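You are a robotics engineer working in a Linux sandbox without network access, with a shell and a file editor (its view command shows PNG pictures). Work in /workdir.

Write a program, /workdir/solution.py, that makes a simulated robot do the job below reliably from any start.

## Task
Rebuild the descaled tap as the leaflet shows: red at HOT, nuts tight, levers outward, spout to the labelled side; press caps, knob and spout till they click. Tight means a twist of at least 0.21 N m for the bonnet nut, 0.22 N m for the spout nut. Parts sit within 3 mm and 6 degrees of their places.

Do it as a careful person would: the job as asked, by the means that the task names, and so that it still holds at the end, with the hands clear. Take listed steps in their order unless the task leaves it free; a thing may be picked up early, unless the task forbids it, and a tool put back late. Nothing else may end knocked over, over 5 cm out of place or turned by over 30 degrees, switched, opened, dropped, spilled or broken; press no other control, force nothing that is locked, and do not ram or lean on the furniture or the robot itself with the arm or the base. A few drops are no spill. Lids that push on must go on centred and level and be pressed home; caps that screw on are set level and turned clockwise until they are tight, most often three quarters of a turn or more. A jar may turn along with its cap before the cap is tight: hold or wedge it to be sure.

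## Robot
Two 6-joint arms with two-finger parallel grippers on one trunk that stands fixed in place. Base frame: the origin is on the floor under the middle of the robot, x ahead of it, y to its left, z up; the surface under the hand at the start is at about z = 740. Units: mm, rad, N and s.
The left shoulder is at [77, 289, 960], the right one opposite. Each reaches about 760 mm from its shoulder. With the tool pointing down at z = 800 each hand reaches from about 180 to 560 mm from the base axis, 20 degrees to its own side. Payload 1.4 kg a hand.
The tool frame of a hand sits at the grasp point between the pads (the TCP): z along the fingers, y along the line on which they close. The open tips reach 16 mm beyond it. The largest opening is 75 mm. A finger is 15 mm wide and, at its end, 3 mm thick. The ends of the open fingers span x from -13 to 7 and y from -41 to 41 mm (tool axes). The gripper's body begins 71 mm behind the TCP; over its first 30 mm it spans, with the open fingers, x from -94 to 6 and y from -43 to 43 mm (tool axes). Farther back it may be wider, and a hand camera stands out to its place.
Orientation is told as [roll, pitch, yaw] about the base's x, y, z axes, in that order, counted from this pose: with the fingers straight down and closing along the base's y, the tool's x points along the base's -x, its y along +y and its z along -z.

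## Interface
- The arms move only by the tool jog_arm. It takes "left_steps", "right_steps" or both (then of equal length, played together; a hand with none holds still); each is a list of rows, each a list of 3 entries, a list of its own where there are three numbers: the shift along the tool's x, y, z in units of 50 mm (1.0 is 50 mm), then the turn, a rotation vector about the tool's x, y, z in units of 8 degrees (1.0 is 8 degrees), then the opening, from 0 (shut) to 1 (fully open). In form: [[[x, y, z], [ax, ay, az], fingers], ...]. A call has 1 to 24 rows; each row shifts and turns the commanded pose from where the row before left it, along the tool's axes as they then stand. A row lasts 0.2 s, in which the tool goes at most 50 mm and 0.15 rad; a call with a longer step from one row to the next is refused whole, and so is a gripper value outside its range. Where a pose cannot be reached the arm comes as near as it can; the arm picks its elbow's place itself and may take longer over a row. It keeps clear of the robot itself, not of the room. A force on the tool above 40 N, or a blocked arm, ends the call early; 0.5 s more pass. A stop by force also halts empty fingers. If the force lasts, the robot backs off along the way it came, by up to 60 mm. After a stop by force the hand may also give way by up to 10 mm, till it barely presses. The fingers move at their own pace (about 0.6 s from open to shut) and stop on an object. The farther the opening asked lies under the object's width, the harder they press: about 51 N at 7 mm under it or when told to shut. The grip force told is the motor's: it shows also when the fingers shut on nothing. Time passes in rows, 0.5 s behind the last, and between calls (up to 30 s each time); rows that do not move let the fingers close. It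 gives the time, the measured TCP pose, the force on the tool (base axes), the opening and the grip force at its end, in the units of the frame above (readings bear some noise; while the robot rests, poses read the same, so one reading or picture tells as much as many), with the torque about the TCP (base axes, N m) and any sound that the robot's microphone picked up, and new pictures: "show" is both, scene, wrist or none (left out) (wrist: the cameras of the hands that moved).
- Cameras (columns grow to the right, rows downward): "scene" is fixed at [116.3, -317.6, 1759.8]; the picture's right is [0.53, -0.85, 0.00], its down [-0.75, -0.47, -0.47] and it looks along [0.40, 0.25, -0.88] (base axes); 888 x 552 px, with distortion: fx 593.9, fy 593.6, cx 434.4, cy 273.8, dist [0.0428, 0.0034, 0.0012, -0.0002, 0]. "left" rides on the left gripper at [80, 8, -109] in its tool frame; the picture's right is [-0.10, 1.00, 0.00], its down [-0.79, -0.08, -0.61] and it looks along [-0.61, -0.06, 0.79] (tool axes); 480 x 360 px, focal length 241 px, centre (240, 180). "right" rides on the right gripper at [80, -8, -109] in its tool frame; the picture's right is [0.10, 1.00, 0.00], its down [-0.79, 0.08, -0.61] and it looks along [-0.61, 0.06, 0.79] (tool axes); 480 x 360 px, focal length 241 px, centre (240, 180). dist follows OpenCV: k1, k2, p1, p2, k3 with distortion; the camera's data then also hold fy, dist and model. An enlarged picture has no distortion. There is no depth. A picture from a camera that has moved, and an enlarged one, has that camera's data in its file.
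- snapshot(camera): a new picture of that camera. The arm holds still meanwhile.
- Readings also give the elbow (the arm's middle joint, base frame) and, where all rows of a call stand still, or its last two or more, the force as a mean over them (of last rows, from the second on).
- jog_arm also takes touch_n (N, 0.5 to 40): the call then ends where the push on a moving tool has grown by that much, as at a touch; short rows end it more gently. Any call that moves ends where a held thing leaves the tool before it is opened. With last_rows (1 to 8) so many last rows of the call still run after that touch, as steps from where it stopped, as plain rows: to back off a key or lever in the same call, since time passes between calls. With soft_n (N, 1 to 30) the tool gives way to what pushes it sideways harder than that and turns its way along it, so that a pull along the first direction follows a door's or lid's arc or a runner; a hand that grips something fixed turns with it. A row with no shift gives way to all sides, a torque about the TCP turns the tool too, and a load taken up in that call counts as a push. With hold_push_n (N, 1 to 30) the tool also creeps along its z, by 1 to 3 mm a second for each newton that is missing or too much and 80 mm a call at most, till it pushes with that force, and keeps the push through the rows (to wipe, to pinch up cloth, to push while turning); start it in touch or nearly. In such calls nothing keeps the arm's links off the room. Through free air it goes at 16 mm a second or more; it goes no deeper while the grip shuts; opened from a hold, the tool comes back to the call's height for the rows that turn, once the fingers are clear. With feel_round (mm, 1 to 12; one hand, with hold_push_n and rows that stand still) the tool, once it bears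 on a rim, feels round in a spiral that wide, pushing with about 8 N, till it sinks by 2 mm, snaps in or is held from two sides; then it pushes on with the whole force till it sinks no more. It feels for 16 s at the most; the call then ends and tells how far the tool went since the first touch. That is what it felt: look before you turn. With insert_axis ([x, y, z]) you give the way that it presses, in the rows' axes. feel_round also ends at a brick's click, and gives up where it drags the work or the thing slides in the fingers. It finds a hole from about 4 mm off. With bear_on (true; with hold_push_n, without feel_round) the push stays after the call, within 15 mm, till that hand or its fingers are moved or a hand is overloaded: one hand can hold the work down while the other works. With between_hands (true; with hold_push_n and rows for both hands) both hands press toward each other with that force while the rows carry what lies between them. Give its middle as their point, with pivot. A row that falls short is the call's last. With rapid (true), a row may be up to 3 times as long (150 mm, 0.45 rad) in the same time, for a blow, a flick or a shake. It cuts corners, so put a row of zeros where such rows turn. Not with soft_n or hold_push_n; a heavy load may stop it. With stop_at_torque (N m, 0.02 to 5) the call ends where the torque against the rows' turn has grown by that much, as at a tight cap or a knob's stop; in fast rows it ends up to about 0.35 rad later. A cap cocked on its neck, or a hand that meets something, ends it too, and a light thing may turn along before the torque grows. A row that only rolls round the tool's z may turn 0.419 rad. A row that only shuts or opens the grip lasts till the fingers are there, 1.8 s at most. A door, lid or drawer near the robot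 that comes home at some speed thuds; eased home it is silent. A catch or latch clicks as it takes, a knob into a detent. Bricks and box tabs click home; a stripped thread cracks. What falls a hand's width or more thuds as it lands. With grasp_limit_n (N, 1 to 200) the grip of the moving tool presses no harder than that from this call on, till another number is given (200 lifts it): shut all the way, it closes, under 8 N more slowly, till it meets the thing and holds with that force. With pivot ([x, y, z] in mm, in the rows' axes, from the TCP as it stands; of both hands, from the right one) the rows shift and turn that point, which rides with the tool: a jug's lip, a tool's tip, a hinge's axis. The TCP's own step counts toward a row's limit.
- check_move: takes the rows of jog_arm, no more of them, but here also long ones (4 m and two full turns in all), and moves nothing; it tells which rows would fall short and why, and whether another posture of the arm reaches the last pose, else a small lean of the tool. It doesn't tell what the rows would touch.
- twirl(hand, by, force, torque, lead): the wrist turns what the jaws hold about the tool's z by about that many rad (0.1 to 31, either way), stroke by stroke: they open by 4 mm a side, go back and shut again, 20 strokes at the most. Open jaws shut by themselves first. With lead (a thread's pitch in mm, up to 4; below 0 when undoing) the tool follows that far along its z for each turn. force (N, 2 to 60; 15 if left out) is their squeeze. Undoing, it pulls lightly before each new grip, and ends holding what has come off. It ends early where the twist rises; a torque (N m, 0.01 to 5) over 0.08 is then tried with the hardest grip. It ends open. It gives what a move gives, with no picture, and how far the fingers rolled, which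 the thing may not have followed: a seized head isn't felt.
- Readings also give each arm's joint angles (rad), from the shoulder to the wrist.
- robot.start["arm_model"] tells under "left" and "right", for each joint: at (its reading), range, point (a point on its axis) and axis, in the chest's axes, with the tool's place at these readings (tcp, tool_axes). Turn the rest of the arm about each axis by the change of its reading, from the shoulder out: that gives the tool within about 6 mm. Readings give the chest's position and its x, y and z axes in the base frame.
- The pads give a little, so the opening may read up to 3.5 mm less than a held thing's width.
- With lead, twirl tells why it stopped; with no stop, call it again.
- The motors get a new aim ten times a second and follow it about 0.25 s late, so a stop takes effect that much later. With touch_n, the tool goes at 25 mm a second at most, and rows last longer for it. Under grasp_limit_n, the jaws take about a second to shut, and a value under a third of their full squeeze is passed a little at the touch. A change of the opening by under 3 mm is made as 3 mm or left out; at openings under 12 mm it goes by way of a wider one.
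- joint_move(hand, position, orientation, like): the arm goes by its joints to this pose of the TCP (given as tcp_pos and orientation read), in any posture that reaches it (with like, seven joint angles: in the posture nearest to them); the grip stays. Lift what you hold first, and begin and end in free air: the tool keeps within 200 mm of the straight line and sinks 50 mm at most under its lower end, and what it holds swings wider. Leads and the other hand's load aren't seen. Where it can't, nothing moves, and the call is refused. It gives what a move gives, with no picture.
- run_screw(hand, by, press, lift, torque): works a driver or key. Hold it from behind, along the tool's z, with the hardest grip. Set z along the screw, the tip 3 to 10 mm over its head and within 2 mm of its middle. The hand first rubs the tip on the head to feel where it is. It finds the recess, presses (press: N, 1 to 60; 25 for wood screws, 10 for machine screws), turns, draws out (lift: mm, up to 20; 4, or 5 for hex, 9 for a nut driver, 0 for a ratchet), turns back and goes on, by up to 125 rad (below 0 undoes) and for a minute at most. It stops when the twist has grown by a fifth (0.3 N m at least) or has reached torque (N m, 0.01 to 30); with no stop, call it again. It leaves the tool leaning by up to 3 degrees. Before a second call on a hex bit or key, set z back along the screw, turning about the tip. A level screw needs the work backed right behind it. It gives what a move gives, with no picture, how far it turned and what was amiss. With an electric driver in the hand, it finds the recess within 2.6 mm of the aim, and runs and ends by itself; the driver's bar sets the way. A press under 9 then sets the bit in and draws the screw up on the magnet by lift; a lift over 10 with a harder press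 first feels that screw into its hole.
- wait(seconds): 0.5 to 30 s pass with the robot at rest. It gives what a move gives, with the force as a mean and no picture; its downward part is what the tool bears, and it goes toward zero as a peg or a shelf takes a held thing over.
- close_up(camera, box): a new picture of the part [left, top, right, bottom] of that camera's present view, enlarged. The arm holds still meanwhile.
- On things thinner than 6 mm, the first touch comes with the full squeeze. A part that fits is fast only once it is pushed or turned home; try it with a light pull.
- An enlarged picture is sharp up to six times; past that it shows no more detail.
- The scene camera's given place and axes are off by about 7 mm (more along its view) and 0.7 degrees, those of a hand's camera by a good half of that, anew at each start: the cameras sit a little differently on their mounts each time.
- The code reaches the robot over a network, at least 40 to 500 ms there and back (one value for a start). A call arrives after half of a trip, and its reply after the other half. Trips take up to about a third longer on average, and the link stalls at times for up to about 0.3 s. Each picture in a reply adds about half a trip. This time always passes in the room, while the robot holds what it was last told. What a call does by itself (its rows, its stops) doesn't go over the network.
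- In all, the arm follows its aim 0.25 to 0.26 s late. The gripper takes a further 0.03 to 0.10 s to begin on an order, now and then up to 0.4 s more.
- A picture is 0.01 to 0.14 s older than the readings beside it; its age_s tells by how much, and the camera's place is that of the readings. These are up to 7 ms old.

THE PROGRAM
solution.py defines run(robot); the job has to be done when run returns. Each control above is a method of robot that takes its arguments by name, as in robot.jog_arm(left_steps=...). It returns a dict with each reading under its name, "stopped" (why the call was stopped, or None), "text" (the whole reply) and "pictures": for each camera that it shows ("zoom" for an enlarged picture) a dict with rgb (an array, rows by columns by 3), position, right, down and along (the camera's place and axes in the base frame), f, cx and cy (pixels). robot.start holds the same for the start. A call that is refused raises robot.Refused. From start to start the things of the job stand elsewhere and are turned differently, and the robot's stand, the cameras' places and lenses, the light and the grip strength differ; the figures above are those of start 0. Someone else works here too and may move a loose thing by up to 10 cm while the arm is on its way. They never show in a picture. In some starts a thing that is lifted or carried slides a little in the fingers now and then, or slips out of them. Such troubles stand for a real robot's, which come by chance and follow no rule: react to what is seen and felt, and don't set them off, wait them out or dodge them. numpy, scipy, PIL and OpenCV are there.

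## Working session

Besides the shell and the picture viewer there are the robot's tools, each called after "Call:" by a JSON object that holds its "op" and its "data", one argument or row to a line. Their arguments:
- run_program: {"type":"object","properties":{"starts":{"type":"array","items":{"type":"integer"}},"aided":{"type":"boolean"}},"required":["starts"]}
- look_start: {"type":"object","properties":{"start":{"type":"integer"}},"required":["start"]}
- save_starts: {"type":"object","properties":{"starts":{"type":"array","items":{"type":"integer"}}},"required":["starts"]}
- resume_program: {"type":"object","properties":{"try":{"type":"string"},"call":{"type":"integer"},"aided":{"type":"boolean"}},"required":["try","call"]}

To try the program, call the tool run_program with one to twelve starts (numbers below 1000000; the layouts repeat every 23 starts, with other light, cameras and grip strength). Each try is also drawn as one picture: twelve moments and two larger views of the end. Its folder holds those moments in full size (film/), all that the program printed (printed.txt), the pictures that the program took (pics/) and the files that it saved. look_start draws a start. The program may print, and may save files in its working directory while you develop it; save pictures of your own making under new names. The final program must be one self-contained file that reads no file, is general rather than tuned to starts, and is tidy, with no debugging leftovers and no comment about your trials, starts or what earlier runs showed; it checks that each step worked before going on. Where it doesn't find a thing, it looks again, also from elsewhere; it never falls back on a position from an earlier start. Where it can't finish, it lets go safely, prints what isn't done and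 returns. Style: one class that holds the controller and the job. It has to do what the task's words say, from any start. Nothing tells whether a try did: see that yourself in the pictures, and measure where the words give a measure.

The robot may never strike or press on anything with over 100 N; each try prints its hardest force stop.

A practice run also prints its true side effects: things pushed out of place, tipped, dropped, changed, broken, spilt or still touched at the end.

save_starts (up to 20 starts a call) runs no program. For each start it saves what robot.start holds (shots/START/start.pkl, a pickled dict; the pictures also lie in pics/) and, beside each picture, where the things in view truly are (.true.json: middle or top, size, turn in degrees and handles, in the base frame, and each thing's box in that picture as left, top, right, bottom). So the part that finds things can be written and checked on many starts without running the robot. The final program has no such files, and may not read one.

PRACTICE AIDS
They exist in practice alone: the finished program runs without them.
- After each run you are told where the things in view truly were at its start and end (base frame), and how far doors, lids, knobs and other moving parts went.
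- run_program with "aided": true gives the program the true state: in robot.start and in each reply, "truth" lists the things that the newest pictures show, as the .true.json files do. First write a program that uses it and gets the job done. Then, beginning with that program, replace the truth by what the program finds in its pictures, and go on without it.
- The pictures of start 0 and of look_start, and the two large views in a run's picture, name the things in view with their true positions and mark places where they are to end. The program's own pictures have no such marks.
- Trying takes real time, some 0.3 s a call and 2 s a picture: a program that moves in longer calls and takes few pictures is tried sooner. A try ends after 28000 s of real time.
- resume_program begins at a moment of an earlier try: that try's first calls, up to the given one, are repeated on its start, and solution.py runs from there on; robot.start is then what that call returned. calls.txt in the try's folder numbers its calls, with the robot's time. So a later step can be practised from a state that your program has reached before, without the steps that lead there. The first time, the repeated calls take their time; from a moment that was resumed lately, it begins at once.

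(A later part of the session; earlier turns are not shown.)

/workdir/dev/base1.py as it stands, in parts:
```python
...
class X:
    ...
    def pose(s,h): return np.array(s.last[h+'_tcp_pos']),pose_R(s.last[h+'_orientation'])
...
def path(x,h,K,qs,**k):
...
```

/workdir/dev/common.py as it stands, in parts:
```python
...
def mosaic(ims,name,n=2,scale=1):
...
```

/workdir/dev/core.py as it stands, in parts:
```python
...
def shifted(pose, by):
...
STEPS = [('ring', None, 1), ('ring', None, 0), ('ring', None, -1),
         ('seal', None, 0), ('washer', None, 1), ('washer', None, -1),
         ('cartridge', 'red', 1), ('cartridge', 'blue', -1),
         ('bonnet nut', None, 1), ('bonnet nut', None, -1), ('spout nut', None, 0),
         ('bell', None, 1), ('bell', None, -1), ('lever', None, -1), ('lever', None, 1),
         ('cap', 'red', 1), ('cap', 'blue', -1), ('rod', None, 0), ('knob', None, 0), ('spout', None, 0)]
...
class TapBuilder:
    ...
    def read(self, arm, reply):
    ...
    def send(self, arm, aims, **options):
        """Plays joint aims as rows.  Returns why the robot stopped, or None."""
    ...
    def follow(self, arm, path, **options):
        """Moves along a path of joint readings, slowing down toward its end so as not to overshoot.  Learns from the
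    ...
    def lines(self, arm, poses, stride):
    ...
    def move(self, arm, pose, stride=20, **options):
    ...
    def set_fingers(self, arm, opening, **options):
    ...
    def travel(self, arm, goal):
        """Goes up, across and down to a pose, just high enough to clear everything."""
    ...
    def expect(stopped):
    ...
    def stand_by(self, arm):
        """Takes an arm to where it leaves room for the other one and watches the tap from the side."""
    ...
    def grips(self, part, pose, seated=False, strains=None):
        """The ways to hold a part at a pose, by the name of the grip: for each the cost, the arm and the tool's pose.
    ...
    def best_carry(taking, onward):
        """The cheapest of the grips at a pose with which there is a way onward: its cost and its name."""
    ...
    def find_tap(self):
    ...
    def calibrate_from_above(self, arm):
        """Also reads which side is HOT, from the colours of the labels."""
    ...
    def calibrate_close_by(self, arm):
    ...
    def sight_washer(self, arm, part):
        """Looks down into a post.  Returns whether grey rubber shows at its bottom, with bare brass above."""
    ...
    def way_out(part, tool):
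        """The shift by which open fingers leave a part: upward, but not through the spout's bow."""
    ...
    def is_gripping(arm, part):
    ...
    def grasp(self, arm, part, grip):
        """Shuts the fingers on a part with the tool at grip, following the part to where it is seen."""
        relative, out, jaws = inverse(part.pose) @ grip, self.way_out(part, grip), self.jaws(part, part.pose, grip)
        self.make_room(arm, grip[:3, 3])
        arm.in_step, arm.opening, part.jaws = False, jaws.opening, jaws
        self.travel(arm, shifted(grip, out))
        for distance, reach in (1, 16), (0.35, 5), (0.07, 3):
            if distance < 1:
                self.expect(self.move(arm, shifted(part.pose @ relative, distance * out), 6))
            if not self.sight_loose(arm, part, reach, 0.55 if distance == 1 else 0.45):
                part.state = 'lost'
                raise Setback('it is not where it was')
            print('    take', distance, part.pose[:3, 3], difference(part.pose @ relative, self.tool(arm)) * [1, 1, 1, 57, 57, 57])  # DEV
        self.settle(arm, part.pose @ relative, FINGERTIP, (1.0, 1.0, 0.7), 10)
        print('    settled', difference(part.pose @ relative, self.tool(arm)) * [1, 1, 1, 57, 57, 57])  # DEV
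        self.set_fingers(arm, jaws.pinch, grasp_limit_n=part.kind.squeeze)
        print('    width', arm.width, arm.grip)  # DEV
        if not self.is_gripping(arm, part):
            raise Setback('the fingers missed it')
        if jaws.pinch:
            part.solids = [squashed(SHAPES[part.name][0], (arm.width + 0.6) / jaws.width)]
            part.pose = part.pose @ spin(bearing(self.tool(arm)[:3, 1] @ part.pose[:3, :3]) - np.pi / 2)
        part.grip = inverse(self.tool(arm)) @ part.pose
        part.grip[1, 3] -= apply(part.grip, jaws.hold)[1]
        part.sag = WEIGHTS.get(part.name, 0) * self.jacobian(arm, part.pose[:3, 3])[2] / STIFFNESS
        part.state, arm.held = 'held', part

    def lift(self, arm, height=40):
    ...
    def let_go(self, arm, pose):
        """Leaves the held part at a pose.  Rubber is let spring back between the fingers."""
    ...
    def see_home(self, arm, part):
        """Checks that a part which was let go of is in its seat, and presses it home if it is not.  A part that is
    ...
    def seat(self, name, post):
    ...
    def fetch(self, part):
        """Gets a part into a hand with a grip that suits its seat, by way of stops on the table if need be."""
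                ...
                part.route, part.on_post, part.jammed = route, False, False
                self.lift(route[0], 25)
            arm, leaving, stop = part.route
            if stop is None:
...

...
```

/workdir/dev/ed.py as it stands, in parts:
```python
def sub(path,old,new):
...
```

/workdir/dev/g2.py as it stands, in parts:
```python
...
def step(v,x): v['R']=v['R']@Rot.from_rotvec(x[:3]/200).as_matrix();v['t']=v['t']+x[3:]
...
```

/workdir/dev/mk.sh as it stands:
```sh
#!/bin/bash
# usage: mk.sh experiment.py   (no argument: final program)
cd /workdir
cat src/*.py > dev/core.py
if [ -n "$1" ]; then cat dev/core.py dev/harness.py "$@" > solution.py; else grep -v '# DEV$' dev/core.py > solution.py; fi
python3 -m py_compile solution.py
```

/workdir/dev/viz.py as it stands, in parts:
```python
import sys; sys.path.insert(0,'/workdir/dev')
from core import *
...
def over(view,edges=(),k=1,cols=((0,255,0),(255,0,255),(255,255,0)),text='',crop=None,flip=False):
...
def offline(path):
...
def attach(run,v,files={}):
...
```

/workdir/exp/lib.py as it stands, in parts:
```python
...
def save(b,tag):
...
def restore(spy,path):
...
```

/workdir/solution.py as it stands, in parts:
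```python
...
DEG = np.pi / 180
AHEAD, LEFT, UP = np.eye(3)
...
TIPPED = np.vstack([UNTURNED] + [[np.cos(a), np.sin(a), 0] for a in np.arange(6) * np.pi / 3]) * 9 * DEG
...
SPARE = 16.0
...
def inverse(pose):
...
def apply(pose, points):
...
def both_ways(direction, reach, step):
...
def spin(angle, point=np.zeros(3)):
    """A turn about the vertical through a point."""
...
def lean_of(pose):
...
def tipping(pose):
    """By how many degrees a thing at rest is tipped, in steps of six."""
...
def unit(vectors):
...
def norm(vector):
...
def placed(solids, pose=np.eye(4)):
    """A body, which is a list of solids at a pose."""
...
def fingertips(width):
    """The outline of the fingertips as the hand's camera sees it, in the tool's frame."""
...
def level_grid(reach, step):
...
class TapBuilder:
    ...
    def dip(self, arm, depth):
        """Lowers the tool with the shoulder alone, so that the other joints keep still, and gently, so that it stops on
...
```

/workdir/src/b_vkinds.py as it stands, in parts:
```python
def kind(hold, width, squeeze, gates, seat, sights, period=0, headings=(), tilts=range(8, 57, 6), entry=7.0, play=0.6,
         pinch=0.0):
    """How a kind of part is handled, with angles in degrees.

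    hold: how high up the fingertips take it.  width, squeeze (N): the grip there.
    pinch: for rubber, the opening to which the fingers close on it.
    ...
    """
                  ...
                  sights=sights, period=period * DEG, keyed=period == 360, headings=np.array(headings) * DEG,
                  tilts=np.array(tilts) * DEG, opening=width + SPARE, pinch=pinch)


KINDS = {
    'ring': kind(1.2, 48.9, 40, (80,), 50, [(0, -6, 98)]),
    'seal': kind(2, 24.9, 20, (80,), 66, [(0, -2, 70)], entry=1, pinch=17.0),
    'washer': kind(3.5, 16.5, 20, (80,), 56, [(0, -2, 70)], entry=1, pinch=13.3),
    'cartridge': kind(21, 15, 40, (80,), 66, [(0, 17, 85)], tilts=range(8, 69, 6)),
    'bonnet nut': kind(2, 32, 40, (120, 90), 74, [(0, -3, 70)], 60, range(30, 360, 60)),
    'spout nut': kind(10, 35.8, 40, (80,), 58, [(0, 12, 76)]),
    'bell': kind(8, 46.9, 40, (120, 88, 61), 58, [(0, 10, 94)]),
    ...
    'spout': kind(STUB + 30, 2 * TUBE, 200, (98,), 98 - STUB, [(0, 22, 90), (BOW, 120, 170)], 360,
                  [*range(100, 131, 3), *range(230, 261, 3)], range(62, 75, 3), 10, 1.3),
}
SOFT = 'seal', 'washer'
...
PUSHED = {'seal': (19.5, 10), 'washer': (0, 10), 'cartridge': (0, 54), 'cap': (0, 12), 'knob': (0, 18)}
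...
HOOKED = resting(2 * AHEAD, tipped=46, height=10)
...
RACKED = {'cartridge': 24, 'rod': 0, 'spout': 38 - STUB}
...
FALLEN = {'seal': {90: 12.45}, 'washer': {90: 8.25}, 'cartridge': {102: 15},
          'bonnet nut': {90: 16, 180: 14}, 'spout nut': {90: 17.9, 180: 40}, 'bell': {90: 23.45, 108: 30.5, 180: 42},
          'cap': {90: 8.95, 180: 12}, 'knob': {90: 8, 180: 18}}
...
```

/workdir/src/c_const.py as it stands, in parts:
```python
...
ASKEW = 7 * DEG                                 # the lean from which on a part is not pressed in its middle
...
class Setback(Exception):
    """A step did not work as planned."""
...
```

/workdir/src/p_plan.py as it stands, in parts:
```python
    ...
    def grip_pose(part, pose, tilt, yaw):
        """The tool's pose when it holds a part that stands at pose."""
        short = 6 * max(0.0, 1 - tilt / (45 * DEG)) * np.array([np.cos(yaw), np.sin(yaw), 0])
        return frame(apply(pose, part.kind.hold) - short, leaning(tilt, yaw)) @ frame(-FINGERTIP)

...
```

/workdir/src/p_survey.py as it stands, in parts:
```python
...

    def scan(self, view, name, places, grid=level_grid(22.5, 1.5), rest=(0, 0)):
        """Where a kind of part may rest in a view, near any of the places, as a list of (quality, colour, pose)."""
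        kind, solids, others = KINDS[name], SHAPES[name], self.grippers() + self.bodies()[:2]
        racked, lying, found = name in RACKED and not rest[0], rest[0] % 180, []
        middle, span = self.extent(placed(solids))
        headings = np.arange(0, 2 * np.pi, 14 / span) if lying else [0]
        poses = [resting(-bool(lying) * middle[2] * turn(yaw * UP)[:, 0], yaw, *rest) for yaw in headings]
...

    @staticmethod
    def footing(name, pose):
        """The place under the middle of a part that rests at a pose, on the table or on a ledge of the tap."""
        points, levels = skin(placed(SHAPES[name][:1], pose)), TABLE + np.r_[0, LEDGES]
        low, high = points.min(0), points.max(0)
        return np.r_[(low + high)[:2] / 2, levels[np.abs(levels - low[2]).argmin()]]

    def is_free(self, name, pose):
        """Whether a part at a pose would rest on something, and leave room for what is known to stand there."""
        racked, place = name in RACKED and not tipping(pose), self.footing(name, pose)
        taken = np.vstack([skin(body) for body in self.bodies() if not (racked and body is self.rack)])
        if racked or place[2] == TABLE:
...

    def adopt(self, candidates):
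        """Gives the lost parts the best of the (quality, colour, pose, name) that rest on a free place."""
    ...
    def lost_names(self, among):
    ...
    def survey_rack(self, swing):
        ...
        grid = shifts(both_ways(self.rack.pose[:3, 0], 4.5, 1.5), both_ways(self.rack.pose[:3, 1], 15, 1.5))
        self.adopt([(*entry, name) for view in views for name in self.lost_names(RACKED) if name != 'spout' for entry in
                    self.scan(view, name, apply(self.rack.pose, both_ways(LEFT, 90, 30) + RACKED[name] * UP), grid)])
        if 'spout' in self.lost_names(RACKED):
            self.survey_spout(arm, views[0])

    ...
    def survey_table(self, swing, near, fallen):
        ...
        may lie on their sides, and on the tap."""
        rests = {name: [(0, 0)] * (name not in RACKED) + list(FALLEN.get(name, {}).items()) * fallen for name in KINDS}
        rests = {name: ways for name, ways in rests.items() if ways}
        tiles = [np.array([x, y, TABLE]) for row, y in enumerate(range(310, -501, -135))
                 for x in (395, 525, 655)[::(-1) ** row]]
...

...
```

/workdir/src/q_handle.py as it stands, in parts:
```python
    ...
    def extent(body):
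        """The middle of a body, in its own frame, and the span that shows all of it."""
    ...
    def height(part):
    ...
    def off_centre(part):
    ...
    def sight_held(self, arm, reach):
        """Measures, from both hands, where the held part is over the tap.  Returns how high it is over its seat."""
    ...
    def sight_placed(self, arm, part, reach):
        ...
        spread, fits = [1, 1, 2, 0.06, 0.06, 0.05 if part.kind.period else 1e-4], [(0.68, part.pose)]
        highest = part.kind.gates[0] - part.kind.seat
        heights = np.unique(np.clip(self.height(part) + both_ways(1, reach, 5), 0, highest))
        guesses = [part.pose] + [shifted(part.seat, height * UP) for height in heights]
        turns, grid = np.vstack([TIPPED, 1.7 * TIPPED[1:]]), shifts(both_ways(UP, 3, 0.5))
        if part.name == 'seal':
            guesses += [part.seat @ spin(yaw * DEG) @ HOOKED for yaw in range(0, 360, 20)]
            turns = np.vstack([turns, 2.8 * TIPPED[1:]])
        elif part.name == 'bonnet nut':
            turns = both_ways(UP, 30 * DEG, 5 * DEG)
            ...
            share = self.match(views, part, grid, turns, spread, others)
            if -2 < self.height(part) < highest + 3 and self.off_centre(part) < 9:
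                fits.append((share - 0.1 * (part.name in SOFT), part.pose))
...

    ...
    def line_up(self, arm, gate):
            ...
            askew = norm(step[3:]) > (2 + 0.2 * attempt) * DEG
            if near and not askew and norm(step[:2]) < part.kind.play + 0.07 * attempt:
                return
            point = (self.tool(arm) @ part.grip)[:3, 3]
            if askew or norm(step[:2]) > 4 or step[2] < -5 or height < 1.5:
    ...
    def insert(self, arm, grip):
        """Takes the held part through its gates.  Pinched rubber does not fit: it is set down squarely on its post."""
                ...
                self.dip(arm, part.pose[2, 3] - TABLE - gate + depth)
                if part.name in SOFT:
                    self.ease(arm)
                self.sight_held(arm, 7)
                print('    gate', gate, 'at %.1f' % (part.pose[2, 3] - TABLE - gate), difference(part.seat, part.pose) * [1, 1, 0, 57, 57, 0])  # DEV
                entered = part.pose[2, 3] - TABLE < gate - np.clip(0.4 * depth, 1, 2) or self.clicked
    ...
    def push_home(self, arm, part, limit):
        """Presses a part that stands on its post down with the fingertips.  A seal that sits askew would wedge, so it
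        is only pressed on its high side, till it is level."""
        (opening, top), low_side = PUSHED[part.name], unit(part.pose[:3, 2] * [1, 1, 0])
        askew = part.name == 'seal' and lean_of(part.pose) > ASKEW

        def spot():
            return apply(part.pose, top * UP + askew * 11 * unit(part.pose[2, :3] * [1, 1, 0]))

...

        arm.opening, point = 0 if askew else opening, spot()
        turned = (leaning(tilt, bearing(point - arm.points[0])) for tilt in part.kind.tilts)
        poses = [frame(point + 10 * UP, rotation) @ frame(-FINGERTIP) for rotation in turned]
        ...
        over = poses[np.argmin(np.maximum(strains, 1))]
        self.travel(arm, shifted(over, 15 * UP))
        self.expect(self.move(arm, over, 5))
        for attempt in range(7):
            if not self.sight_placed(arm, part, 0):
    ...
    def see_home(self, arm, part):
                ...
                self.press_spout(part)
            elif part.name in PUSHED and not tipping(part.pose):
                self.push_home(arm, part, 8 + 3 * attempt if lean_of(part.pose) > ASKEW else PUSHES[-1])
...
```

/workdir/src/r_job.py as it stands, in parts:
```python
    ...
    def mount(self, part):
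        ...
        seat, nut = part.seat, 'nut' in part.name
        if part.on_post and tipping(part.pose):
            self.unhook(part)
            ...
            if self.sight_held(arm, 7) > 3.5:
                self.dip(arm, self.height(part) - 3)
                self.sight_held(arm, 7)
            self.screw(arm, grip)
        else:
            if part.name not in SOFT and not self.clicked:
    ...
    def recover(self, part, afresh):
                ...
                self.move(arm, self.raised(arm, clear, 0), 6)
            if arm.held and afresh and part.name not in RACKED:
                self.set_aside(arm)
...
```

```bash
cd /workdir && rm -rf /tmp/src_063 && cp -r src /tmp/src_063 && cp solution.py /tmp/solution_063.py && python3 - <<'EOF'
import sys; sys.path.insert(0,'/workdir/dev')
from ed import *
H='src/q_handle.py'; J='src/r_job.py'; K='src/b_vkinds.py'; P='src/p_plan.py'; S='src/p_survey.py'; C='src/c_const.py'
# 1 line_up
sub(H,"""            if near and not askew and norm(step[:2]) < part.kind.play + 0.07 * attempt:
                return
""","""            through = height < -2.5 and self.off_centre(part) < 2 and part.name not in SOFT
            if through or near and not askew and norm(step[:2]) < part.kind.play + 0.07 * attempt:
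                return
""")
# 2 cartridges may be set aside
sub(J,"if arm.held and afresh and part.name not in RACKED:","if arm.held and afresh and part.name not in ('rod', 'spout'):")
sub(S,"""    def scan(self, view, name, places, grid=level_grid(22.5, 1.5), rest=(0, 0)):""","""    def scan(self, view, name, places, grid=level_grid(22.5, 1.5), rest=(0, 0), racked=False):""")
sub(S,"""        racked, lying, found = name in RACKED and not rest[0], rest[0] % 180, []
        middle, span = self.extent(placed(solids))
""","""        lying, found, (middle, span) = rest[0] % 180, [], self.extent(placed(solids))
""")
sub(S,"""        racked, place = name in RACKED and not tipping(pose), self.footing(name, pose)
""","""        place = self.footing(name, pose)
        racked = name in RACKED and self.rack and abs(apply(inverse(self.rack.pose), place)[0]) < 15
""")
sub(S,"""        self.adopt([(*entry, name) for view in views for name in self.lost_names(RACKED) if name != 'spout' for entry in
                    self.scan(view, name, apply(self.rack.pose, both_ways(LEFT, 90, 30) + RACKED[name] * UP), grid)])
""","""        holes = apply(self.rack.pose, both_ways(LEFT, 90, 30))
        self.adopt([(*entry, name) for view in views for name in self.lost_names(RACKED) if name != 'spout'
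                    for entry in self.scan(view, name, holes + RACKED[name] * UP, grid, racked=True)])
""")
sub(S,"""        rests = {name: [(0, 0)] * (name not in RACKED) + list(FALLEN.get(name, {}).items()) * fallen for name in KINDS}
        rests = {name: ways for name, ways in rests.items() if ways}
""","""        rests = {name: [(0, 0)] + list(FALLEN.get(name, {}).items()) * fallen for name in KINDS
                 if name not in RACKED or fallen and name in FALLEN}
""")
# 3 spout nut
sub(K,"""'spout nut': kind(10, 35.8, 40, (80,), 58, [(0, 12, 76)]),""","""'spout nut': kind(10, 35.8, 40, (80, 76), 58, [(0, 12, 76)], entry=9),""")
sub(J,"""                self.dip(arm, self.height(part) - 3)
                self.sight_held(arm, 7)
""","""                self.dip(arm, self.height(part) - 3)
                if self.sight_held(arm, 7) > 11:
                    raise Setback('it does not reach the thread')
""")
# 5 spout grip
sub(K,"""         pinch=0.0):""","""         pinch=0.0, past=0.0):""")
sub(K,"""    hold: how high up the fingertips take it.  width, squeeze (N): the grip there.""","""    hold: how high up the fingertips take it, and past: how far beyond its axis.  width, squeeze (N): the grip there.""")
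sub(K,"opening=width + SPARE, pinch=pinch)","opening=width + SPARE, pinch=pinch, past=past)")
sub(K,"range(62, 75, 3), 10, 1.3),","range(62, 75, 3), 10, 1.3, past=5),")
sub(P,"""        short = 6 * max(0.0, 1 - tilt / (45 * DEG)) * np.array([np.cos(yaw), np.sin(yaw), 0])""","""        short = (6 * max(0.0, 1 - tilt / (45 * DEG)) - part.kind.past) * np.array([np.cos(yaw), np.sin(yaw), 0])""")
# 6 soft parts
sub(H,"""        if part.name == 'seal':
            guesses += [part.seat @ spin(yaw * DEG) @ HOOKED for yaw in range(0, 360, 20)]
            turns = np.vstack([turns, 2.8 * TIPPED[1:]])
""","""        if part.name in SOFT:
            guesses += [part.seat @ spin(yaw * DEG) @ HOOKED for yaw in range(0, 360, 20) if part.name == 'seal']
            turns = np.vstack([turns, 2.8 * TIPPED[1:]])
""")
sub(H,"""        \"\"\"Presses a part that stands on its post down with the fingertips.  A seal that sits askew would wedge, so it
        is only pressed on its high side, till it is level.\"\"\"""","""        \"\"\"Presses a part that stands on its post down with the fingertips.  Rubber that sits askew would wedge, so it
        is only pressed on its high side, till it is level.\"\"\"""")
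sub(H,"askew = part.name == 'seal' and lean_of(part.pose) > ASKEW","askew = part.name in SOFT and lean_of(part.pose) > ASKEW")
sub(H,"top * UP + askew * 11 * unit(part.pose[2, :3] * [1, 1, 0]))","top * UP + askew * (part.kind.width / 2 - 1.4) * unit(part.pose[2, :3] * [1, 1, 0]))")
sub(H,"""            elif part.name in PUSHED and not tipping(part.pose):""","""            elif part.name in PUSHED and not self.is_hooked(part):""")
sub(H,"""    @staticmethod
    def turned(part):""","""    @staticmethod
    def is_hooked(part):
        \"\"\"Whether a part leans too far on its post to be pressed level.\"\"\"
        return lean_of(part.pose) > {'seal': 36, 'washer': 70}.get(part.name, 26) * DEG

    @staticmethod
    def turned(part):""")
sub(J,"if part.on_post and tipping(part.pose):","if part.on_post and self.is_hooked(part):")
EOF
grep -n "jammed" src/*.py; sed -n '/def fetch/,/def regrasp/p' src/r_job.py | head -5; cat src/q_swing.py
```

```text
src/c_const.py:40:                             seat=None, grip=None, jaws=None, route=None, tried=[], on_post=False, jammed=False,
src/q_handle.py:511:        part.jammed = True
src/r_job.py:55:                part.route, part.on_post, part.jammed = route, False, False
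src/r_job.py:69:        part.route, part.jammed = (arm, grip, None), False
src/r_job.py:89:        if part.on_post and (part.name == 'spout' or not (nut or part.jammed)):
    def fetch(self, part):
        """Gets a part into a hand with a grip that suits its seat, by way of stops on the table if need be."""
        for _ in range(6):
            if part.state == 'lost':
                raise Setback('it cannot be found')

    # --------------------------------------------------------------------------------------------------- straightening

    @staticmethod
    def offset(part):
        """The level shift that takes a part's handle to its place."""
        point = HANDLES[part.name][0]
        return (apply(part.seat, point) - apply(part.pose, point)) * [1, 1, 0]

    def pinch(self, part):
        """How to nudge a part's handle toward its place by shutting the fingers: the arm, its pose and its opening."""
        point, width, _ = HANDLES[part.name]
        now, step = apply(part.pose, point), self.offset(part)
        across = step if part.name == 'knob' else part.pose[:3, 1]
        step = unit(across) * np.clip(step @ unit(across), -18, 18)
        jaws = Record(width=width, opening=width + 2 * norm(step) + (8 if part.name == 'knob' else 14))
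        obstacles = self.obstacles(part)
        obstacles = obstacles[np.linalg.norm(obstacles[:, :2] - now[:2], axis=1) > 10]
        options = []
        for arm in self.arms:
            if (now[1] - self.tap.pose[1, 3]) * arm.side > -60:
                for aside in -105, -90, -75, 75, 90, 105:
                    yaw = bearing(across) + aside * DEG
                    swing = wrap(yaw - bearing(now - arm.points[0]))
                    for tilt in np.arange(8, 57, 8) * DEG if abs(swing) < 2 else ():
                        pose = frame(now + step, leaning(tilt, yaw)) @ frame(-FINGERTIP)
                        cost = self.strain(arm, [pose, shifted(pose, 40 * UP)], obstacles, jaws)
                        cost += swing ** 2 + (abs(aside) != 90) + (tilt / (30 * DEG) - 1) ** 2
                        options.append((cost, arm, pose))
        cost, arm, pose = min(options, key=lambda option: option[0], default=(np.inf, None, None))
        if cost == np.inf:
            raise Setback('no grip reaches it')
        return arm, pose, jaws.opening

    def nudge(self, part):
        """Shuts the fingers lightly round a part's handle, centred on where it is to go, and holds the hand there."""
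        arm, pose, opening = self.pinch(part)
        arm.opening = opening
        try:
            self.approach(arm, part, pose, 40 * UP)
            q, before = arm.q, self.tool(arm)
            self.set_fingers(arm, 0, grasp_limit_n=15)
            for _ in range(6):
                print('    nudged', arm.width, apply(inverse(before) @ self.tool(arm), FINGERTIP) - FINGERTIP, arm.force)  # DEV
                if abs(apply(inverse(before) @ self.tool(arm), FINGERTIP)[1]) < 0.6:
                    break
                self.expect(self.send(arm, [arm.aim + share * (q - arm.q) for share in (0.5, 1, 1)]))
        finally:
            self.ease(arm)
            self.set_fingers(arm, opening)
            self.move(arm, self.raised(arm, shifted(self.tool(arm), 40 * UP), 0), 7)

    def straighten(self):
        """Sees to it that the levers point outward and the knob stands over its guide, as far as they are on.
        Returns the names of those that do not."""
        askew = []
        for part in self.parts:
            if part.state != 'fitted' or part.name not in HANDLES:
                continue
            for attempt in range(ATTEMPTS + 1):
                try:
                    for arm in self.arms:
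                        self.stand_by(arm)
                    seen = self.sight_placed(self.right, part, 0)
                    print('    straight?', part.name, seen, self.offset(part))  # DEV
                    if seen and norm(self.offset(part)) < HANDLES[part.name][2] * (1 + attempt / 20):
                        break
                    if seen and attempt < ATTEMPTS:
                        self.nudge(part)
                except Setback as setback:
                    print(f'{part.name}: {setback}')
            else:
                askew.append(part.name)
        return askew
```

```bash
cd /workdir && python3 - <<'EOF'
import sys; sys.path.insert(0,'/workdir/dev')
from ed import *
H='src/q_handle.py'; J='src/r_job.py'
sub(J,"                self.lift(route[0], 25)\n","                self.take_up(route[0])\n")
sub(H,"""    @staticmethod
    def carrying(""","""    def take_up(self, arm):
        \"\"\"Lifts the part that was just gripped.  If it shifts between the fingers, it is set down before it falls.\"\"\"
        part, tool, width = arm.held, self.tool(arm), arm.width
        self.lift(arm, 25)
        if abs(arm.width - width) > 1.5 and self.is_gripping(arm, part) and part.name not in (*RACKED, *SOFT):
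            self.expect(self.move(arm, tool, 6))
            self.let_go(arm, part.pose)
            raise Setback('it has shifted between the fingers')

    @staticmethod
    def carrying(""")
EOF
dev/mk.sh exp/lib.py exp/full.py; awk 'length>120 && !/# DEV$/' dev/core.py; cat > dev/sp.py <<'EOF'
from viz import *
import io,contextlib
for run in sorted(glob.glob('runs/0[56][279]_*')):
    try: b=offline(run+'/ck_18.pkl')
    except FileNotFoundError: continue
    p=b.parts[-1]; p.seat=b.seat('spout',0); out=[]
    for past in 0,5:
        p.kind.past=past; t=b.grips(p,p.pose); o=b.grips(p,p.seat,True); c,n=b.best_carry(t,o); out.append((round(c,1),n,len([k for k in t if k in o])))
    print(run[5:],out)
EOF
python3 dev/sp.py
```

```text
057_start100 [(np.float64(9.6), ('left', 68, 5), 17), (np.float64(13.9), ('left', 71, 5), 6)]
057_start101 [(np.float64(10.1), ('left', 68, 5), 17), (np.float64(16.2), ('left', 71, 6), 7)]
057_start102 [(np.float64(9.7), ('left', 68, 5), 16), (np.float64(13.3), ('left', 71, 6), 6)]
057_start103 [(np.float64(9.5), ('left', 68, 5), 17), (np.float64(12.8), ('left', 71, 6), 8)]
057_start92 [(np.float64(9.5), ('left', 68, 5), 16), (np.float64(13.3), ('left', 71, 5), 6)]
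057_start93 [(np.float64(9.7), ('left', 68, 5), 17), (np.float64(14.8), ('left', 71, 4), 7)]
057_start94 [(np.float64(9.7), ('left', 68, 5), 17), (np.float64(14.5), ('left', 71, 5), 7)]
057_start95 [(np.float64(9.4), ('left', 68, 5), 17), (np.float64(12.7), ('left', 71, 6), 8)]
057_start96 [(np.float64(9.7), ('left', 68, 5), 17), (np.float64(13.1), ('left', 71, 6), 6)]
057_start97 [(np.float64(9.7), ('left', 68, 5), 17), (np.float64(13.7), ('left', 71, 5), 8)]
057_start98 [(np.float64(9.8), ('left', 68, 5), 17), (np.float64(13.6), ('left', 71, 6), 7)]
057_start99 [(np.float64(9.5), ('left', 68, 5), 17), (np.float64(12.7), ('left', 71, 6), 7)]
059_start115 [(np.float64(9.9), ('left', 68, 5), 16), (np.float64(14.2), ('left', 71, 6), 6)]
059_start116 [(np.float64(9.7), ('left', 68, 5), 16), (np.float64(14.4), ('left', 71, 4), 6)]
059_start117 [(np.float64(9.7), ('left', 68, 5), 17), (np.float64(14.2), ('left', 71, 4), 6)]
059_start118 [(np.float64(9.0), ('left', 71, 6), 17), (np.float64(13.0), ('left', 71, 5), 7)]
059_start119 [(np.float64(10.1), ('left', 68, 5), 17), (np.float64(14.6), ('left', 71, 6), 7)]
059_start120 [(np.float64(9.7), ('left', 68, 5), 17), (np.float64(13.2), ('left', 71, 5), 8)]
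059_start121 [(np.float64(9.9), ('left', 68, 5), 17), (np.float64(14.6), ('left', 71, 6), 8)]
059_start122 [(np.float64(9.8), ('left', 68, 5), 17), (np.float64(13.0), ('left', 71, 5), 7)]
059_start124 [(np.float64(9.8), ('left', 68, 5), 16), (np.float64(14.6), ('left', 71, 6), 6)]
059_start125 [(np.float64(10.1), ('left', 68, 5), 17), (np.float64(13.8), ('left', 71, 6), 7)]
059_start126 [(np.float64(9.5), ('left', 68, 5), 16), (np.float64(12.8), ('left', 71, 6), 6)]
062_start138 [(np.float64(9.9), ('left', 68, 5), 17), (np.float64(13.4), ('left', 71, 6), 7)]
062_start139 [(np.float64(9.5), ('left', 68, 5), 17), (np.float64(15.3), ('left', 68, 4), 7)]
062_start140 [(np.float64(9.8), ('left', 68, 5), 16), (np.float64(14.6), ('left', 71, 4), 6)]
062_start142 [(np.float64(10.0), ('left', 68, 5), 18), (np.float64(13.5), ('left', 71, 6), 8)]
062_start143 [(np.float64(9.7), ('left', 68, 5), 17), (np.float64(13.7), ('left', 71, 4), 7)]
062_start146 [(np.float64(9.8), ('left', 68, 5), 17), (np.float64(15.2), ('left', 71, 5), 7)]
062_start147 [(np.float64(9.4), ('left', 68, 5), 17), (np.float64(14.5), ('left', 71, 6), 7)]
062_start148 [(np.float64(10.0), ('left', 68, 5), 16), (np.float64(13.9), ('left', 71, 6), 6)]
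```

Call:
{"op": "save_starts", "data": {
  "starts": [13]
}}

```text
shots/13: start.pkl, pics/000_scene.true.json, pics/000_right.true.json, pics/000_left.true.json
```

```bash
cd /workdir && python3 - <<'EOF'
import sys; sys.path.insert(0,'/workdir/dev')
from ed import *
H='src/q_handle.py'; K='src/b_vkinds.py'; P='src/p_plan.py'
sub(K,"""         pinch=0.0, past=0.0):""","""         pinch=0.0):""")
sub(K,"""    hold: how high up the fingertips take it, and past: how far beyond its axis.  width, squeeze (N): the grip there.""","""    hold: how high up the fingertips take it.  width, squeeze (N): the grip there.""")
sub(K,"opening=width + SPARE, pinch=pinch, past=past)","opening=width + SPARE, pinch=pinch)")
sub(K,"range(62, 75, 3), 10, 1.3, past=5),","range(62, 75, 3), 10, 1.3),")
sub(P,"""        short = (6 * max(0.0, 1 - tilt / (45 * DEG)) - part.kind.past) * np.array([np.cos(yaw), np.sin(yaw), 0])""","""        short = 6 * max(0.0, 1 - tilt / (45 * DEG)) * np.array([np.cos(yaw), np.sin(yaw), 0])""")
sub(H,"""        \"\"\"Shuts the fingers on a part with the tool at grip, following the part to where it is seen.\"\"\"
        relative, out, jaws = inverse(part.pose) @ grip, self.way_out(part, grip), self.jaws(part, part.pose, grip)
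""","""        \"\"\"Shuts the fingers on a part with the tool at grip, following the part to where it is seen.  The spout is seen
        from the side, which does not tell how far off it is, so the fingers reach a little farther for it.\"\"\"
        relative, out, jaws = inverse(part.pose) @ grip, self.way_out(part, grip), self.jaws(part, part.pose, grip)
        if part.name == 'spout':
            part.pose = shifted(part.pose, 4 * unit(grip[:3, 2] * [1, 1, 0]))
""")
EOF
cat > exp/m.py <<'EOF'
def main(spy):
    now=spy.start; spy.start=pickle.load(open('/workdir/shots/13/start.pkl','rb')); b=TapBuilder(spy)
    for a in b.arms: b.read(a,now)
    b.right.opening=b.right.width; b.send(b.right,[b.right.aim]); 
    T=b.tool(b.right); b.follow(b.right,b.lines(b.right,[shifted(T,[-60,-60,80])],20))
    b.find_tap()
    for arm in b.right,b.left: b.calibrate_from_above(arm)
    b.hot_side=1
    for p,(n,c,post) in list(zip(b.parts,STEPS))[:4]: p.seat=p.pose=b.seat(n,post); p.state='fitted'; p.on_post=True
    for arm in b.left,b.right: b.calibrate_close_by(arm)
    p=b.parts[4]; p.seat=b.seat('washer',1); p.pose=shifted(p.seat,22*UP); p.state='loose'; p.on_post=True; p.route=(b.right,None,None)
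    b.stand_by(b.left); b.stand_by(b.right)
    save(b,'w')
    b.see_home(b.right,p)
    b.sight_washer(b.right,p)
EOF
dev/mk.sh exp/lib.py exp/m.py; awk 'length>120 && !/# DEV$/' dev/core.py
```

```text
(no output)
```

Call:
{"op": "resume_program", "data": {
  "try": "063_start13",
  "call": 474,
  "aided": true
}}

```text
start 13: the program ran to its end; ended at 835 s after 2 calls; force stops 0; side effects: none; picture: runs/065_start13/film.png
truly, at the start (base frame, mm): trim ring middle [368.0, -276.0, 744.0], turned -93.0 degrees; trim ring middle [382.0, -343.0, 744.0], turned -91.0 degrees; trim ring middle [373.0, -430.0, 744.0], turned -86.0 degrees; seat washer middle [416.0, 29.0, 745.0], turned -69.0 degrees; red cartridge middle [585.0, 220.0, 791.0], turned -90.0 degrees; valve bell middle [464.0, -325.0, 761.0], turned -96.0 degrees; tap lever middle [641.0, -289.0, 746.0], turned -63.0 degrees; seat washer middle [435.0, 231.0, 745.0], turned -67.0 degrees; blue cartridge middle [585.0, 275.0, 791.0], turned -90.0 degrees; valve bell middle [460.0, -399.0, 761.0], turned -94.0 degrees; tap lever middle [608.0, -413.0, 746.0], turned -94.0 degrees; spout seal middle [366.0, 39.0, 745.0], turned -115.0 degrees; lift rod middle [585.0, 165.0, 785.0], turned -90.0 degrees; bonnet nut middle [505.0, 178.0, 747.0], turned -94.0 degrees; red index cap middle [578.0, -322.0, 746.0], turned -76.0 degrees; bonnet nut middle [464.0, 287.0, 747.0], turned -89.0 degrees
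truly, at the end (base frame, mm): trim ring middle [519.0, -176.0, 794.0], turned -83.0 degrees; trim ring middle [520.0, -100.0, 794.0], turned -74.0 degrees; trim ring middle [520.0, -24.0, 794.0], turned -32.0 degrees; seat washer middle [520.0, -24.0, 820.0], turned -80.0 degrees; red cartridge middle [585.0, 220.0, 791.0], turned -90.0 degrees; valve bell middle [464.0, -325.0, 761.0], turned -96.0 degrees; tap lever middle [641.0, -289.0, 746.0], turned -63.0 degrees; seat washer middle [435.0, 231.0, 745.0], turned -67.0 degrees; blue cartridge middle [585.0, 275.0, 791.0], turned -90.0 degrees; valve bell middle [460.0, -399.0, 761.0], turned -94.0 degrees; tap lever middle [608.0, -413.0, 746.0], turned -94.0 degrees; spout seal middle [520.0, -100.0, 811.0], turned -150.0 degrees; lift rod middle [585.0, 165.0, 785.0], turned -90.0 degrees; bonnet nut middle [505.0, 178.0, 747.0], turned -94.0 degrees; red index cap middle [578.0, -322.0, 746.0], turned -76.0 degrees; bonnet nut middle [464.0, 287.0, 747.0], turned -89.0 degrees
calls 1 sim t 834.6 real 1 cpu 1
```

```bash
cd /workdir && python3 - <<'EOF'
s=open('exp/m.py').read()
s=s.replace("b.right.opening=b.right.width; b.send(b.right,[b.right.aim]); ","b.right.opening=b.right.width")
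open('exp/m.py','w').write(s)
EOF
dev/mk.sh exp/lib.py exp/m.py
```

```text
(no output)
```

Call:
{"op": "resume_program", "data": {
  "try": "063_start13",
  "call": 474,
  "aided": true
}}

```text
start 13: the program ran to its end; ended at 996 s after 68 calls; force stops 0; side effects: none; picture: runs/066_start13/film.png
truly, at the start (base frame, mm): trim ring middle [368.0, -276.0, 744.0], turned -93.0 degrees; trim ring middle [382.0, -343.0, 744.0], turned -91.0 degrees; trim ring middle [373.0, -430.0, 744.0], turned -86.0 degrees; seat washer middle [416.0, 29.0, 745.0], turned -69.0 degrees; red cartridge middle [585.0, 220.0, 791.0], turned -90.0 degrees; valve bell middle [464.0, -325.0, 761.0], turned -96.0 degrees; tap lever middle [641.0, -289.0, 746.0], turned -63.0 degrees; seat washer middle [435.0, 231.0, 745.0], turned -67.0 degrees; blue cartridge middle [585.0, 275.0, 791.0], turned -90.0 degrees; valve bell middle [460.0, -399.0, 761.0], turned -94.0 degrees; tap lever middle [608.0, -413.0, 746.0], turned -94.0 degrees; spout seal middle [366.0, 39.0, 745.0], turned -115.0 degrees; lift rod middle [585.0, 165.0, 785.0], turned -90.0 degrees; bonnet nut middle [505.0, 178.0, 747.0], turned -94.0 degrees; red index cap middle [578.0, -322.0, 746.0], turned -76.0 degrees; bonnet nut middle [464.0, 287.0, 747.0], turned -89.0 degrees
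truly, at the end (base frame, mm): trim ring middle [519.0, -176.0, 794.0], turned -83.0 degrees; trim ring middle [520.0, -100.0, 794.0], turned -74.0 degrees; trim ring middle [520.0, -24.0, 794.0], turned -32.0 degrees; seat washer middle [902.0, 84.0, 748.0], turned -168.0 degrees; red cartridge middle [585.0, 220.0, 791.0], turned -90.0 degrees; valve bell middle [464.0, -325.0, 761.0], turned -96.0 degrees; tap lever middle [641.0, -289.0, 746.0], turned -63.0 degrees; blue cartridge middle [585.0, 275.0, 791.0], turned -90.0 degrees; valve bell middle [460.0, -399.0, 761.0], turned -94.0 degrees; tap lever middle [608.0, -413.0, 746.0], turned -94.0 degrees; spout seal middle [520.0, -100.0, 811.0], turned -150.0 degrees; lift rod middle [585.0, 165.0, 785.0], turned -90.0 degrees; bonnet nut middle [505.0, 178.0, 747.0], turned -94.0 degrees; red index cap middle [578.0, -322.0, 746.0], turned -76.0 degrees; bonnet nut middle [464.0, 287.0, 747.0], turned -89.0 degrees; blue index cap middle [522.0, -345.0, 746.0], turned -91.0 degrees
Traceback (most recent call last): | File "solution.py", line 2399, in run | File "solution.py", line 2455, in main | File "solution.py", line 2008, in see_home | <run_path>.Setback: it is not on its post
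calls 68 sim t 995.6 real 116 cpu 17
```

```bash
cd /workdir; r=$(ls -d runs/*_start13 | tail -1); sed -n '/checkpoint w/,$p' $r/trace.txt | cut -c1-150
```

```text
== checkpoint w call 50 t 967.6
    washer 1.882731247433782 0.16034265007517945 0.2196286092067652 [-99.   -76.04 196.74]
    placed [ 0.37  1.43  4.79 -7.75 12.65 -0.05] [0.69 0.71 0.58 0.71 0.69 0.58 0.  ]
    placed [ 0.37  1.43  4.79 -7.75 12.65 -0.05] [0.13 0.   0.  ]
    washer 1.7600107709134751 3.120895416507997 3.401197381662155 [-98.41 -72.6  188.67]
    placed [ 0.37  1.43  4.79 -7.75 12.65 -0.05] [0.33 0.03 0.23 0.39 0.49 0.53 0.  ]
   [64] jog_arm  ['heard: thud']
    placed [ 0.37  1.43  4.79 -7.75 12.65 -0.05] [ 0.07 -0.1   0.03  0.17  0.6   0.65  0.57  0.  ]
Traceback (most recent call last):
  File "solution.py", line 2399, in run
    try: main(spy)
         ~~~~^^^^^
  File "solution.py", line 2455, in main
    b.see_home(b.right,p)
    ~~~~~~~~~~^^^^^^^^^^^
  File "solution.py", line 2008, in see_home
    raise Setback('it is not on its post')
<run_path>.Setback: it is not on its post
```

```bash
cd /workdir && cat > /tmp/v.py <<'EOF'
import sys; sys.path.insert(0,'/workdir/dev')
from viz import *
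run=sys.argv[1]; lo=int(sys.argv[2]); hi=int(sys.argv[3])
L=pickle.load(open(run+'/log.pkl','rb')); ims=[]
for n in L['out']['notes']:
    if lo<=n['n']<=hi and n['tag'] in('match','bore') and len(ims)<18:
        v=attach(run,n['view']); p=n['poses'][0][1]
        ims.append(over(v,[n['edges']],k=2,flip=True,crop=(p[:3,3]*[1,1,0]+[0,0,820],110),text='n%d %.2f z%.0f l%.0f'%(n['n'],n['share'],p[2,3]-796,lean_of(p)/DEG)))
mosaic(ims,'m1.png',6)
EOF
python3 /tmp/v.py runs/066_start13 50 62; python3 dev/cl.py 066_start13 50 66 | cut -c1-150
```

```text
50 t967.6 [ 354.5 -336.9  964. ] w 75.1 0.1 F [-0.9  0.9  0.2] dq [-604. -485.   98.  438. -398. -848.] rows 23 sum [  92.8  -62.6 -176.2] [ -4.  -13.
51 t971.5 [ 490.8 -185.5  974.7] w 75.1 0.1 F [-4.9 -0.7 -2.2] dq [ 506.  602. -799.  112.  296.  717.] rows 16 sum [-182.2    5.9   84.2] [ 1.9 11.3 
52 t975.1 [509.  -25.8 946.1] w 75.1 0.1 F [-1.1 -1.  -0.2] dq [ 318.  383. -524.   82.  187.  462.] rows 15 sum [-87.6 121.9  65.5] [ 3.6 -2.2  8.3] 
56 t979.7 [514.3 -21.2 851.7] w 30.0 0.1 F [1.6 0.5 1.2] dq [   1.   31.  314. -330.    4.    6.] rows 13 sum [ 34.7  -4.3 100.3] [ 0.   1.6 -0. ] ope
57 t981.1 [514.2 -19.2 844.4] w 12.6 11.2 F [4.5 2.6 0.3] dq [  2.   0.  34. -40.  -4.   1.] rows 4 sum [-11.6   3.  -12.5] [-0.2 -3.4 -0.2] open 0.0 
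60 t985.2 [509.3 -23.3 938.1] w 10.4 19.5 F [-1.7 -1.4 -1.6] dq [   0.  -26. -325.  345.    0.   -1.] rows 14 sum [-26.5   1.4 -88.4] [0.1 1.6 0.2] op
64 t988.3 [509.4 -23.4 938.6] w 74.7 0.2 F [ 0.6  0.9 -0.3] dq [-2. -2. -2.  0.  0.  0.] rows 4 sum [0. 0. 0.] [0. 0. 0.] open 75.0 
65 t992.0 [ 454.7 -255.   978.1] w 74.7 0.0 F [4.  0.2 1.4] dq [-492. -583.  773.  -97. -284. -698.] rows 15 sum [ 139.  -144.5 -119.8] [ -5.9  -3.8 -
66 t995.6 [ 353.4 -336.5  963.5] w 74.7 0.1 F [ 0.2  0.3 -0.3] dq [-335. -403.  529.  -67. -201. -486.] rows 15 sum [123.4  23.4 -48.3] [-0.6 -5.4 -8.
```

View /workdir/m1.png

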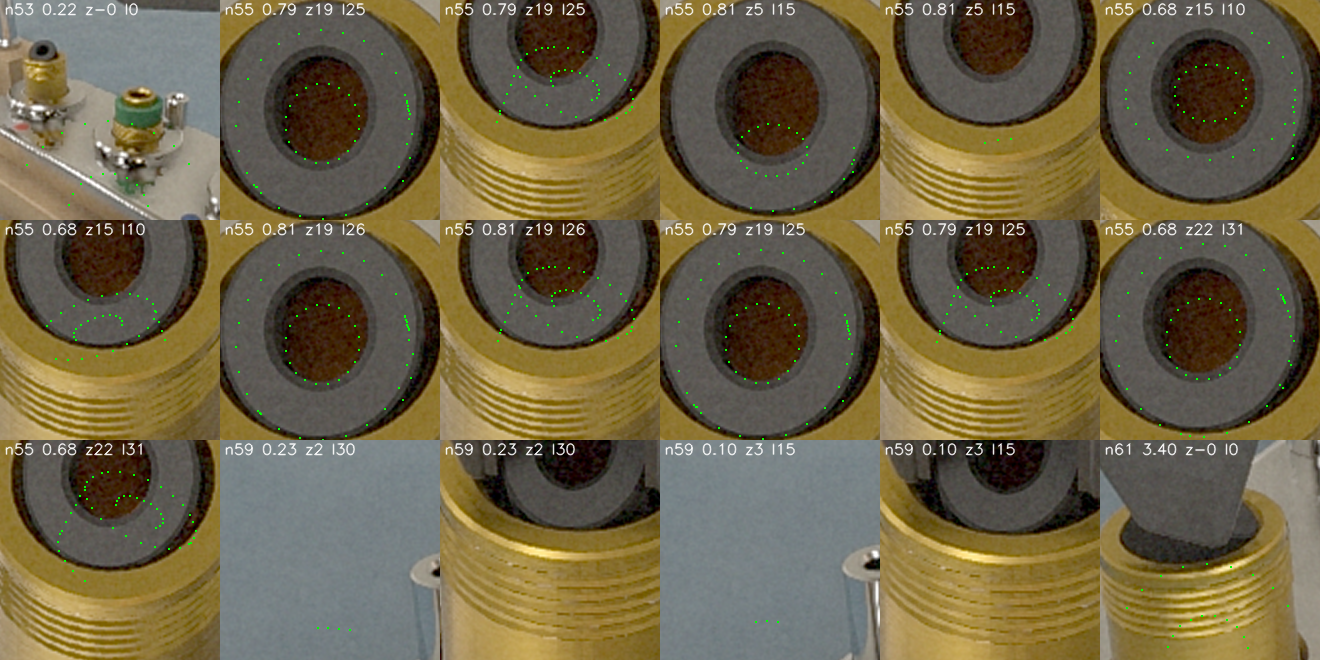

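```bash
cd /workdir && python3 - <<'EOF'
import sys; sys.path.insert(0,'/workdir/dev')
from ed import *
H='src/q_handle.py'
sub(H,"""        highest = part.kind.gates[0] - part.kind.seat
        heights = np.unique(np.clip(self.height(part) + both_ways(1, reach, 5), 0, highest))
""","""        lowest, highest = 14 * (part.name == 'washer'), part.kind.gates[0] - part.kind.seat
        heights = np.unique(np.clip(self.height(part) + both_ways(1, reach, 5), lowest, highest))
""")
sub(H,"if -2 < self.height(part) < highest + 3 and","if lowest - 2 < self.height(part) < highest + 3 and")
sub(H,"""        to be.  Returns whether it was seen there.\"\"\"""","""        to be.  Returns whether it was seen there.  A washer only shows while it is in the mouth of its post.\"\"\"""")
sub(H,"""        arm.opening, point = 0 if askew else opening, spot()
""","""        point = spot()
""")
sub(H,"""        self.travel(arm, shifted(over, 15 * UP))
        self.expect(self.move(arm, over, 5))
""","""        self.set_fingers(arm, 0 if askew else opening)
        self.travel(arm, shifted(over, 15 * UP))
        self.expect(self.move(arm, over, 5))
""")
EOF
cat > exp/m.py <<'EOF'
def main(spy):
    b=restore(spy,'/workdir/runs/066_start13/ck_w.pkl'); p=b.parts[4]
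    b.see_home(b.right,p)
    b.sight_washer(b.right,p)
EOF
dev/mk.sh exp/lib.py exp/m.py; cat runs/066_start13/calls.txt | sed -n '1,3p;$p'
```

```text
1 0.8 s joint_move
2 4.6 s jog_arm
3 8.4 s jog_arm
542 995.9 s close_up
```

Call:
{"op": "resume_program", "data": {
  "try": "066_start13",
  "call": 524,
  "aided": true
}}

```text
start 13: the program ran to its end; ended at 968 s after 0 calls; force stops 0; side effects: none; picture: runs/067_start13/film.png
truly, at the start (base frame, mm): trim ring middle [368.0, -276.0, 744.0], turned -93.0 degrees; trim ring middle [382.0, -343.0, 744.0], turned -91.0 degrees; trim ring middle [373.0, -430.0, 744.0], turned -86.0 degrees; seat washer middle [416.0, 29.0, 745.0], turned -69.0 degrees; red cartridge middle [585.0, 220.0, 791.0], turned -90.0 degrees; valve bell middle [464.0, -325.0, 761.0], turned -96.0 degrees; tap lever middle [641.0, -289.0, 746.0], turned -63.0 degrees; seat washer middle [435.0, 231.0, 745.0], turned -67.0 degrees; blue cartridge middle [585.0, 275.0, 791.0], turned -90.0 degrees; valve bell middle [460.0, -399.0, 761.0], turned -94.0 degrees; tap lever middle [608.0, -413.0, 746.0], turned -94.0 degrees; spout seal middle [366.0, 39.0, 745.0], turned -115.0 degrees; lift rod middle [585.0, 165.0, 785.0], turned -90.0 degrees; bonnet nut middle [505.0, 178.0, 747.0], turned -94.0 degrees; red index cap middle [578.0, -322.0, 746.0], turned -76.0 degrees; bonnet nut middle [464.0, 287.0, 747.0], turned -89.0 degrees
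truly, at the end (base frame, mm): trim ring middle [519.0, -176.0, 794.0], turned -83.0 degrees; trim ring middle [520.0, -100.0, 794.0], turned -74.0 degrees; trim ring middle [520.0, -24.0, 794.0], turned -32.0 degrees; seat washer middle [520.0, -24.0, 820.0], turned -80.0 degrees; red cartridge middle [585.0, 220.0, 791.0], turned -90.0 degrees; valve bell middle [464.0, -325.0, 761.0], turned -96.0 degrees; tap lever middle [641.0, -289.0, 746.0], turned -63.0 degrees; blue cartridge middle [585.0, 275.0, 791.0], turned -90.0 degrees; valve bell middle [460.0, -399.0, 761.0], turned -94.0 degrees; tap lever middle [608.0, -413.0, 746.0], turned -94.0 degrees; spout seal middle [520.0, -100.0, 811.0], turned -150.0 degrees; lift rod middle [585.0, 165.0, 785.0], turned -90.0 degrees; bonnet nut middle [505.0, 178.0, 747.0], turned -94.0 degrees; red index cap middle [578.0, -322.0, 746.0], turned -76.0 degrees; bonnet nut middle [464.0, 287.0, 747.0], turned -89.0 degrees; blue index cap middle [522.0, -345.0, 746.0], turned -91.0 degrees
Traceback (most recent call last): | File "solution.py", line 2400, in run | File "solution.py", line 2445, in main | File "solution.py", line 2003, in see_home | File "solution.py", line 1676, in sight_washer | File "solution.py", line 1027, in travel | File "solution.py", line 1014, in clearance | File "solution.py", line 992, in obstacles | File "solution.py", line 236, in skin | ValueError: matmul: Input operand 0 does not have enough dimensions (has 0, gufunc core wi
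calls 50 sim t 967.6 real 0 cpu 1
```

```bash
cd /workdir; r=$(ls -d runs/*_start13 | tail -1); cat $r/trace.txt | cut -c1-150
```

```text
Traceback (most recent call last):
  File "solution.py", line 2400, in run
    try: main(spy)
         ~~~~^^^^^
  File "solution.py", line 2445, in main
    b.see_home(b.right,p)
    ~~~~~~~~~~^^^^^^^^^^^
  File "solution.py", line 2003, in see_home
    if part.name == 'washer' and self.sight_washer(arm, part):
                                 ~~~~~~~~~~~~~~~~~^^^^^^^^^^^
  File "solution.py", line 1676, in sight_washer
    self.travel(arm, self.raised(arm, over, 0))
    ~~~~~~~~~~~^^^^^^^^^^^^^^^^^^^^^^^^^^^^^^^^
  File "solution.py", line 1027, in travel
    start, clear, arm.post = self.tool(arm), self.clearance(arm), None
                                             ~~~~~~~~~~~~~~^^^^^
  File "solution.py", line 1014, in clearance
    obstacles = self.obstacles()
  File "solution.py", line 992, in obstacles
    return np.vstack([np.zeros(3)] + [skin(body) for body in self.bodies(without)])
                                      ~~~~^^^^^^
  File "solution.py", line 236, in skin
    return np.vstack([apply(body.pose @ solid.pose, solid.skin) for solid in body.solids])
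                            ~~~~~~~~~~^~~~~~~~~~~~
ValueError: matmul: Input operand 0 does not have enough dimensions (has 0, gufunc core with signature (n?,k),(k,m?)->(n?,m?) requires 1)
```

```bash
cd /workdir && sed -i "s/p=b.parts\[4\]/p=b.parts[4]; b.rack=None/" exp/m.py && dev/mk.sh exp/lib.py exp/m.py
```

```text
(no output)
```

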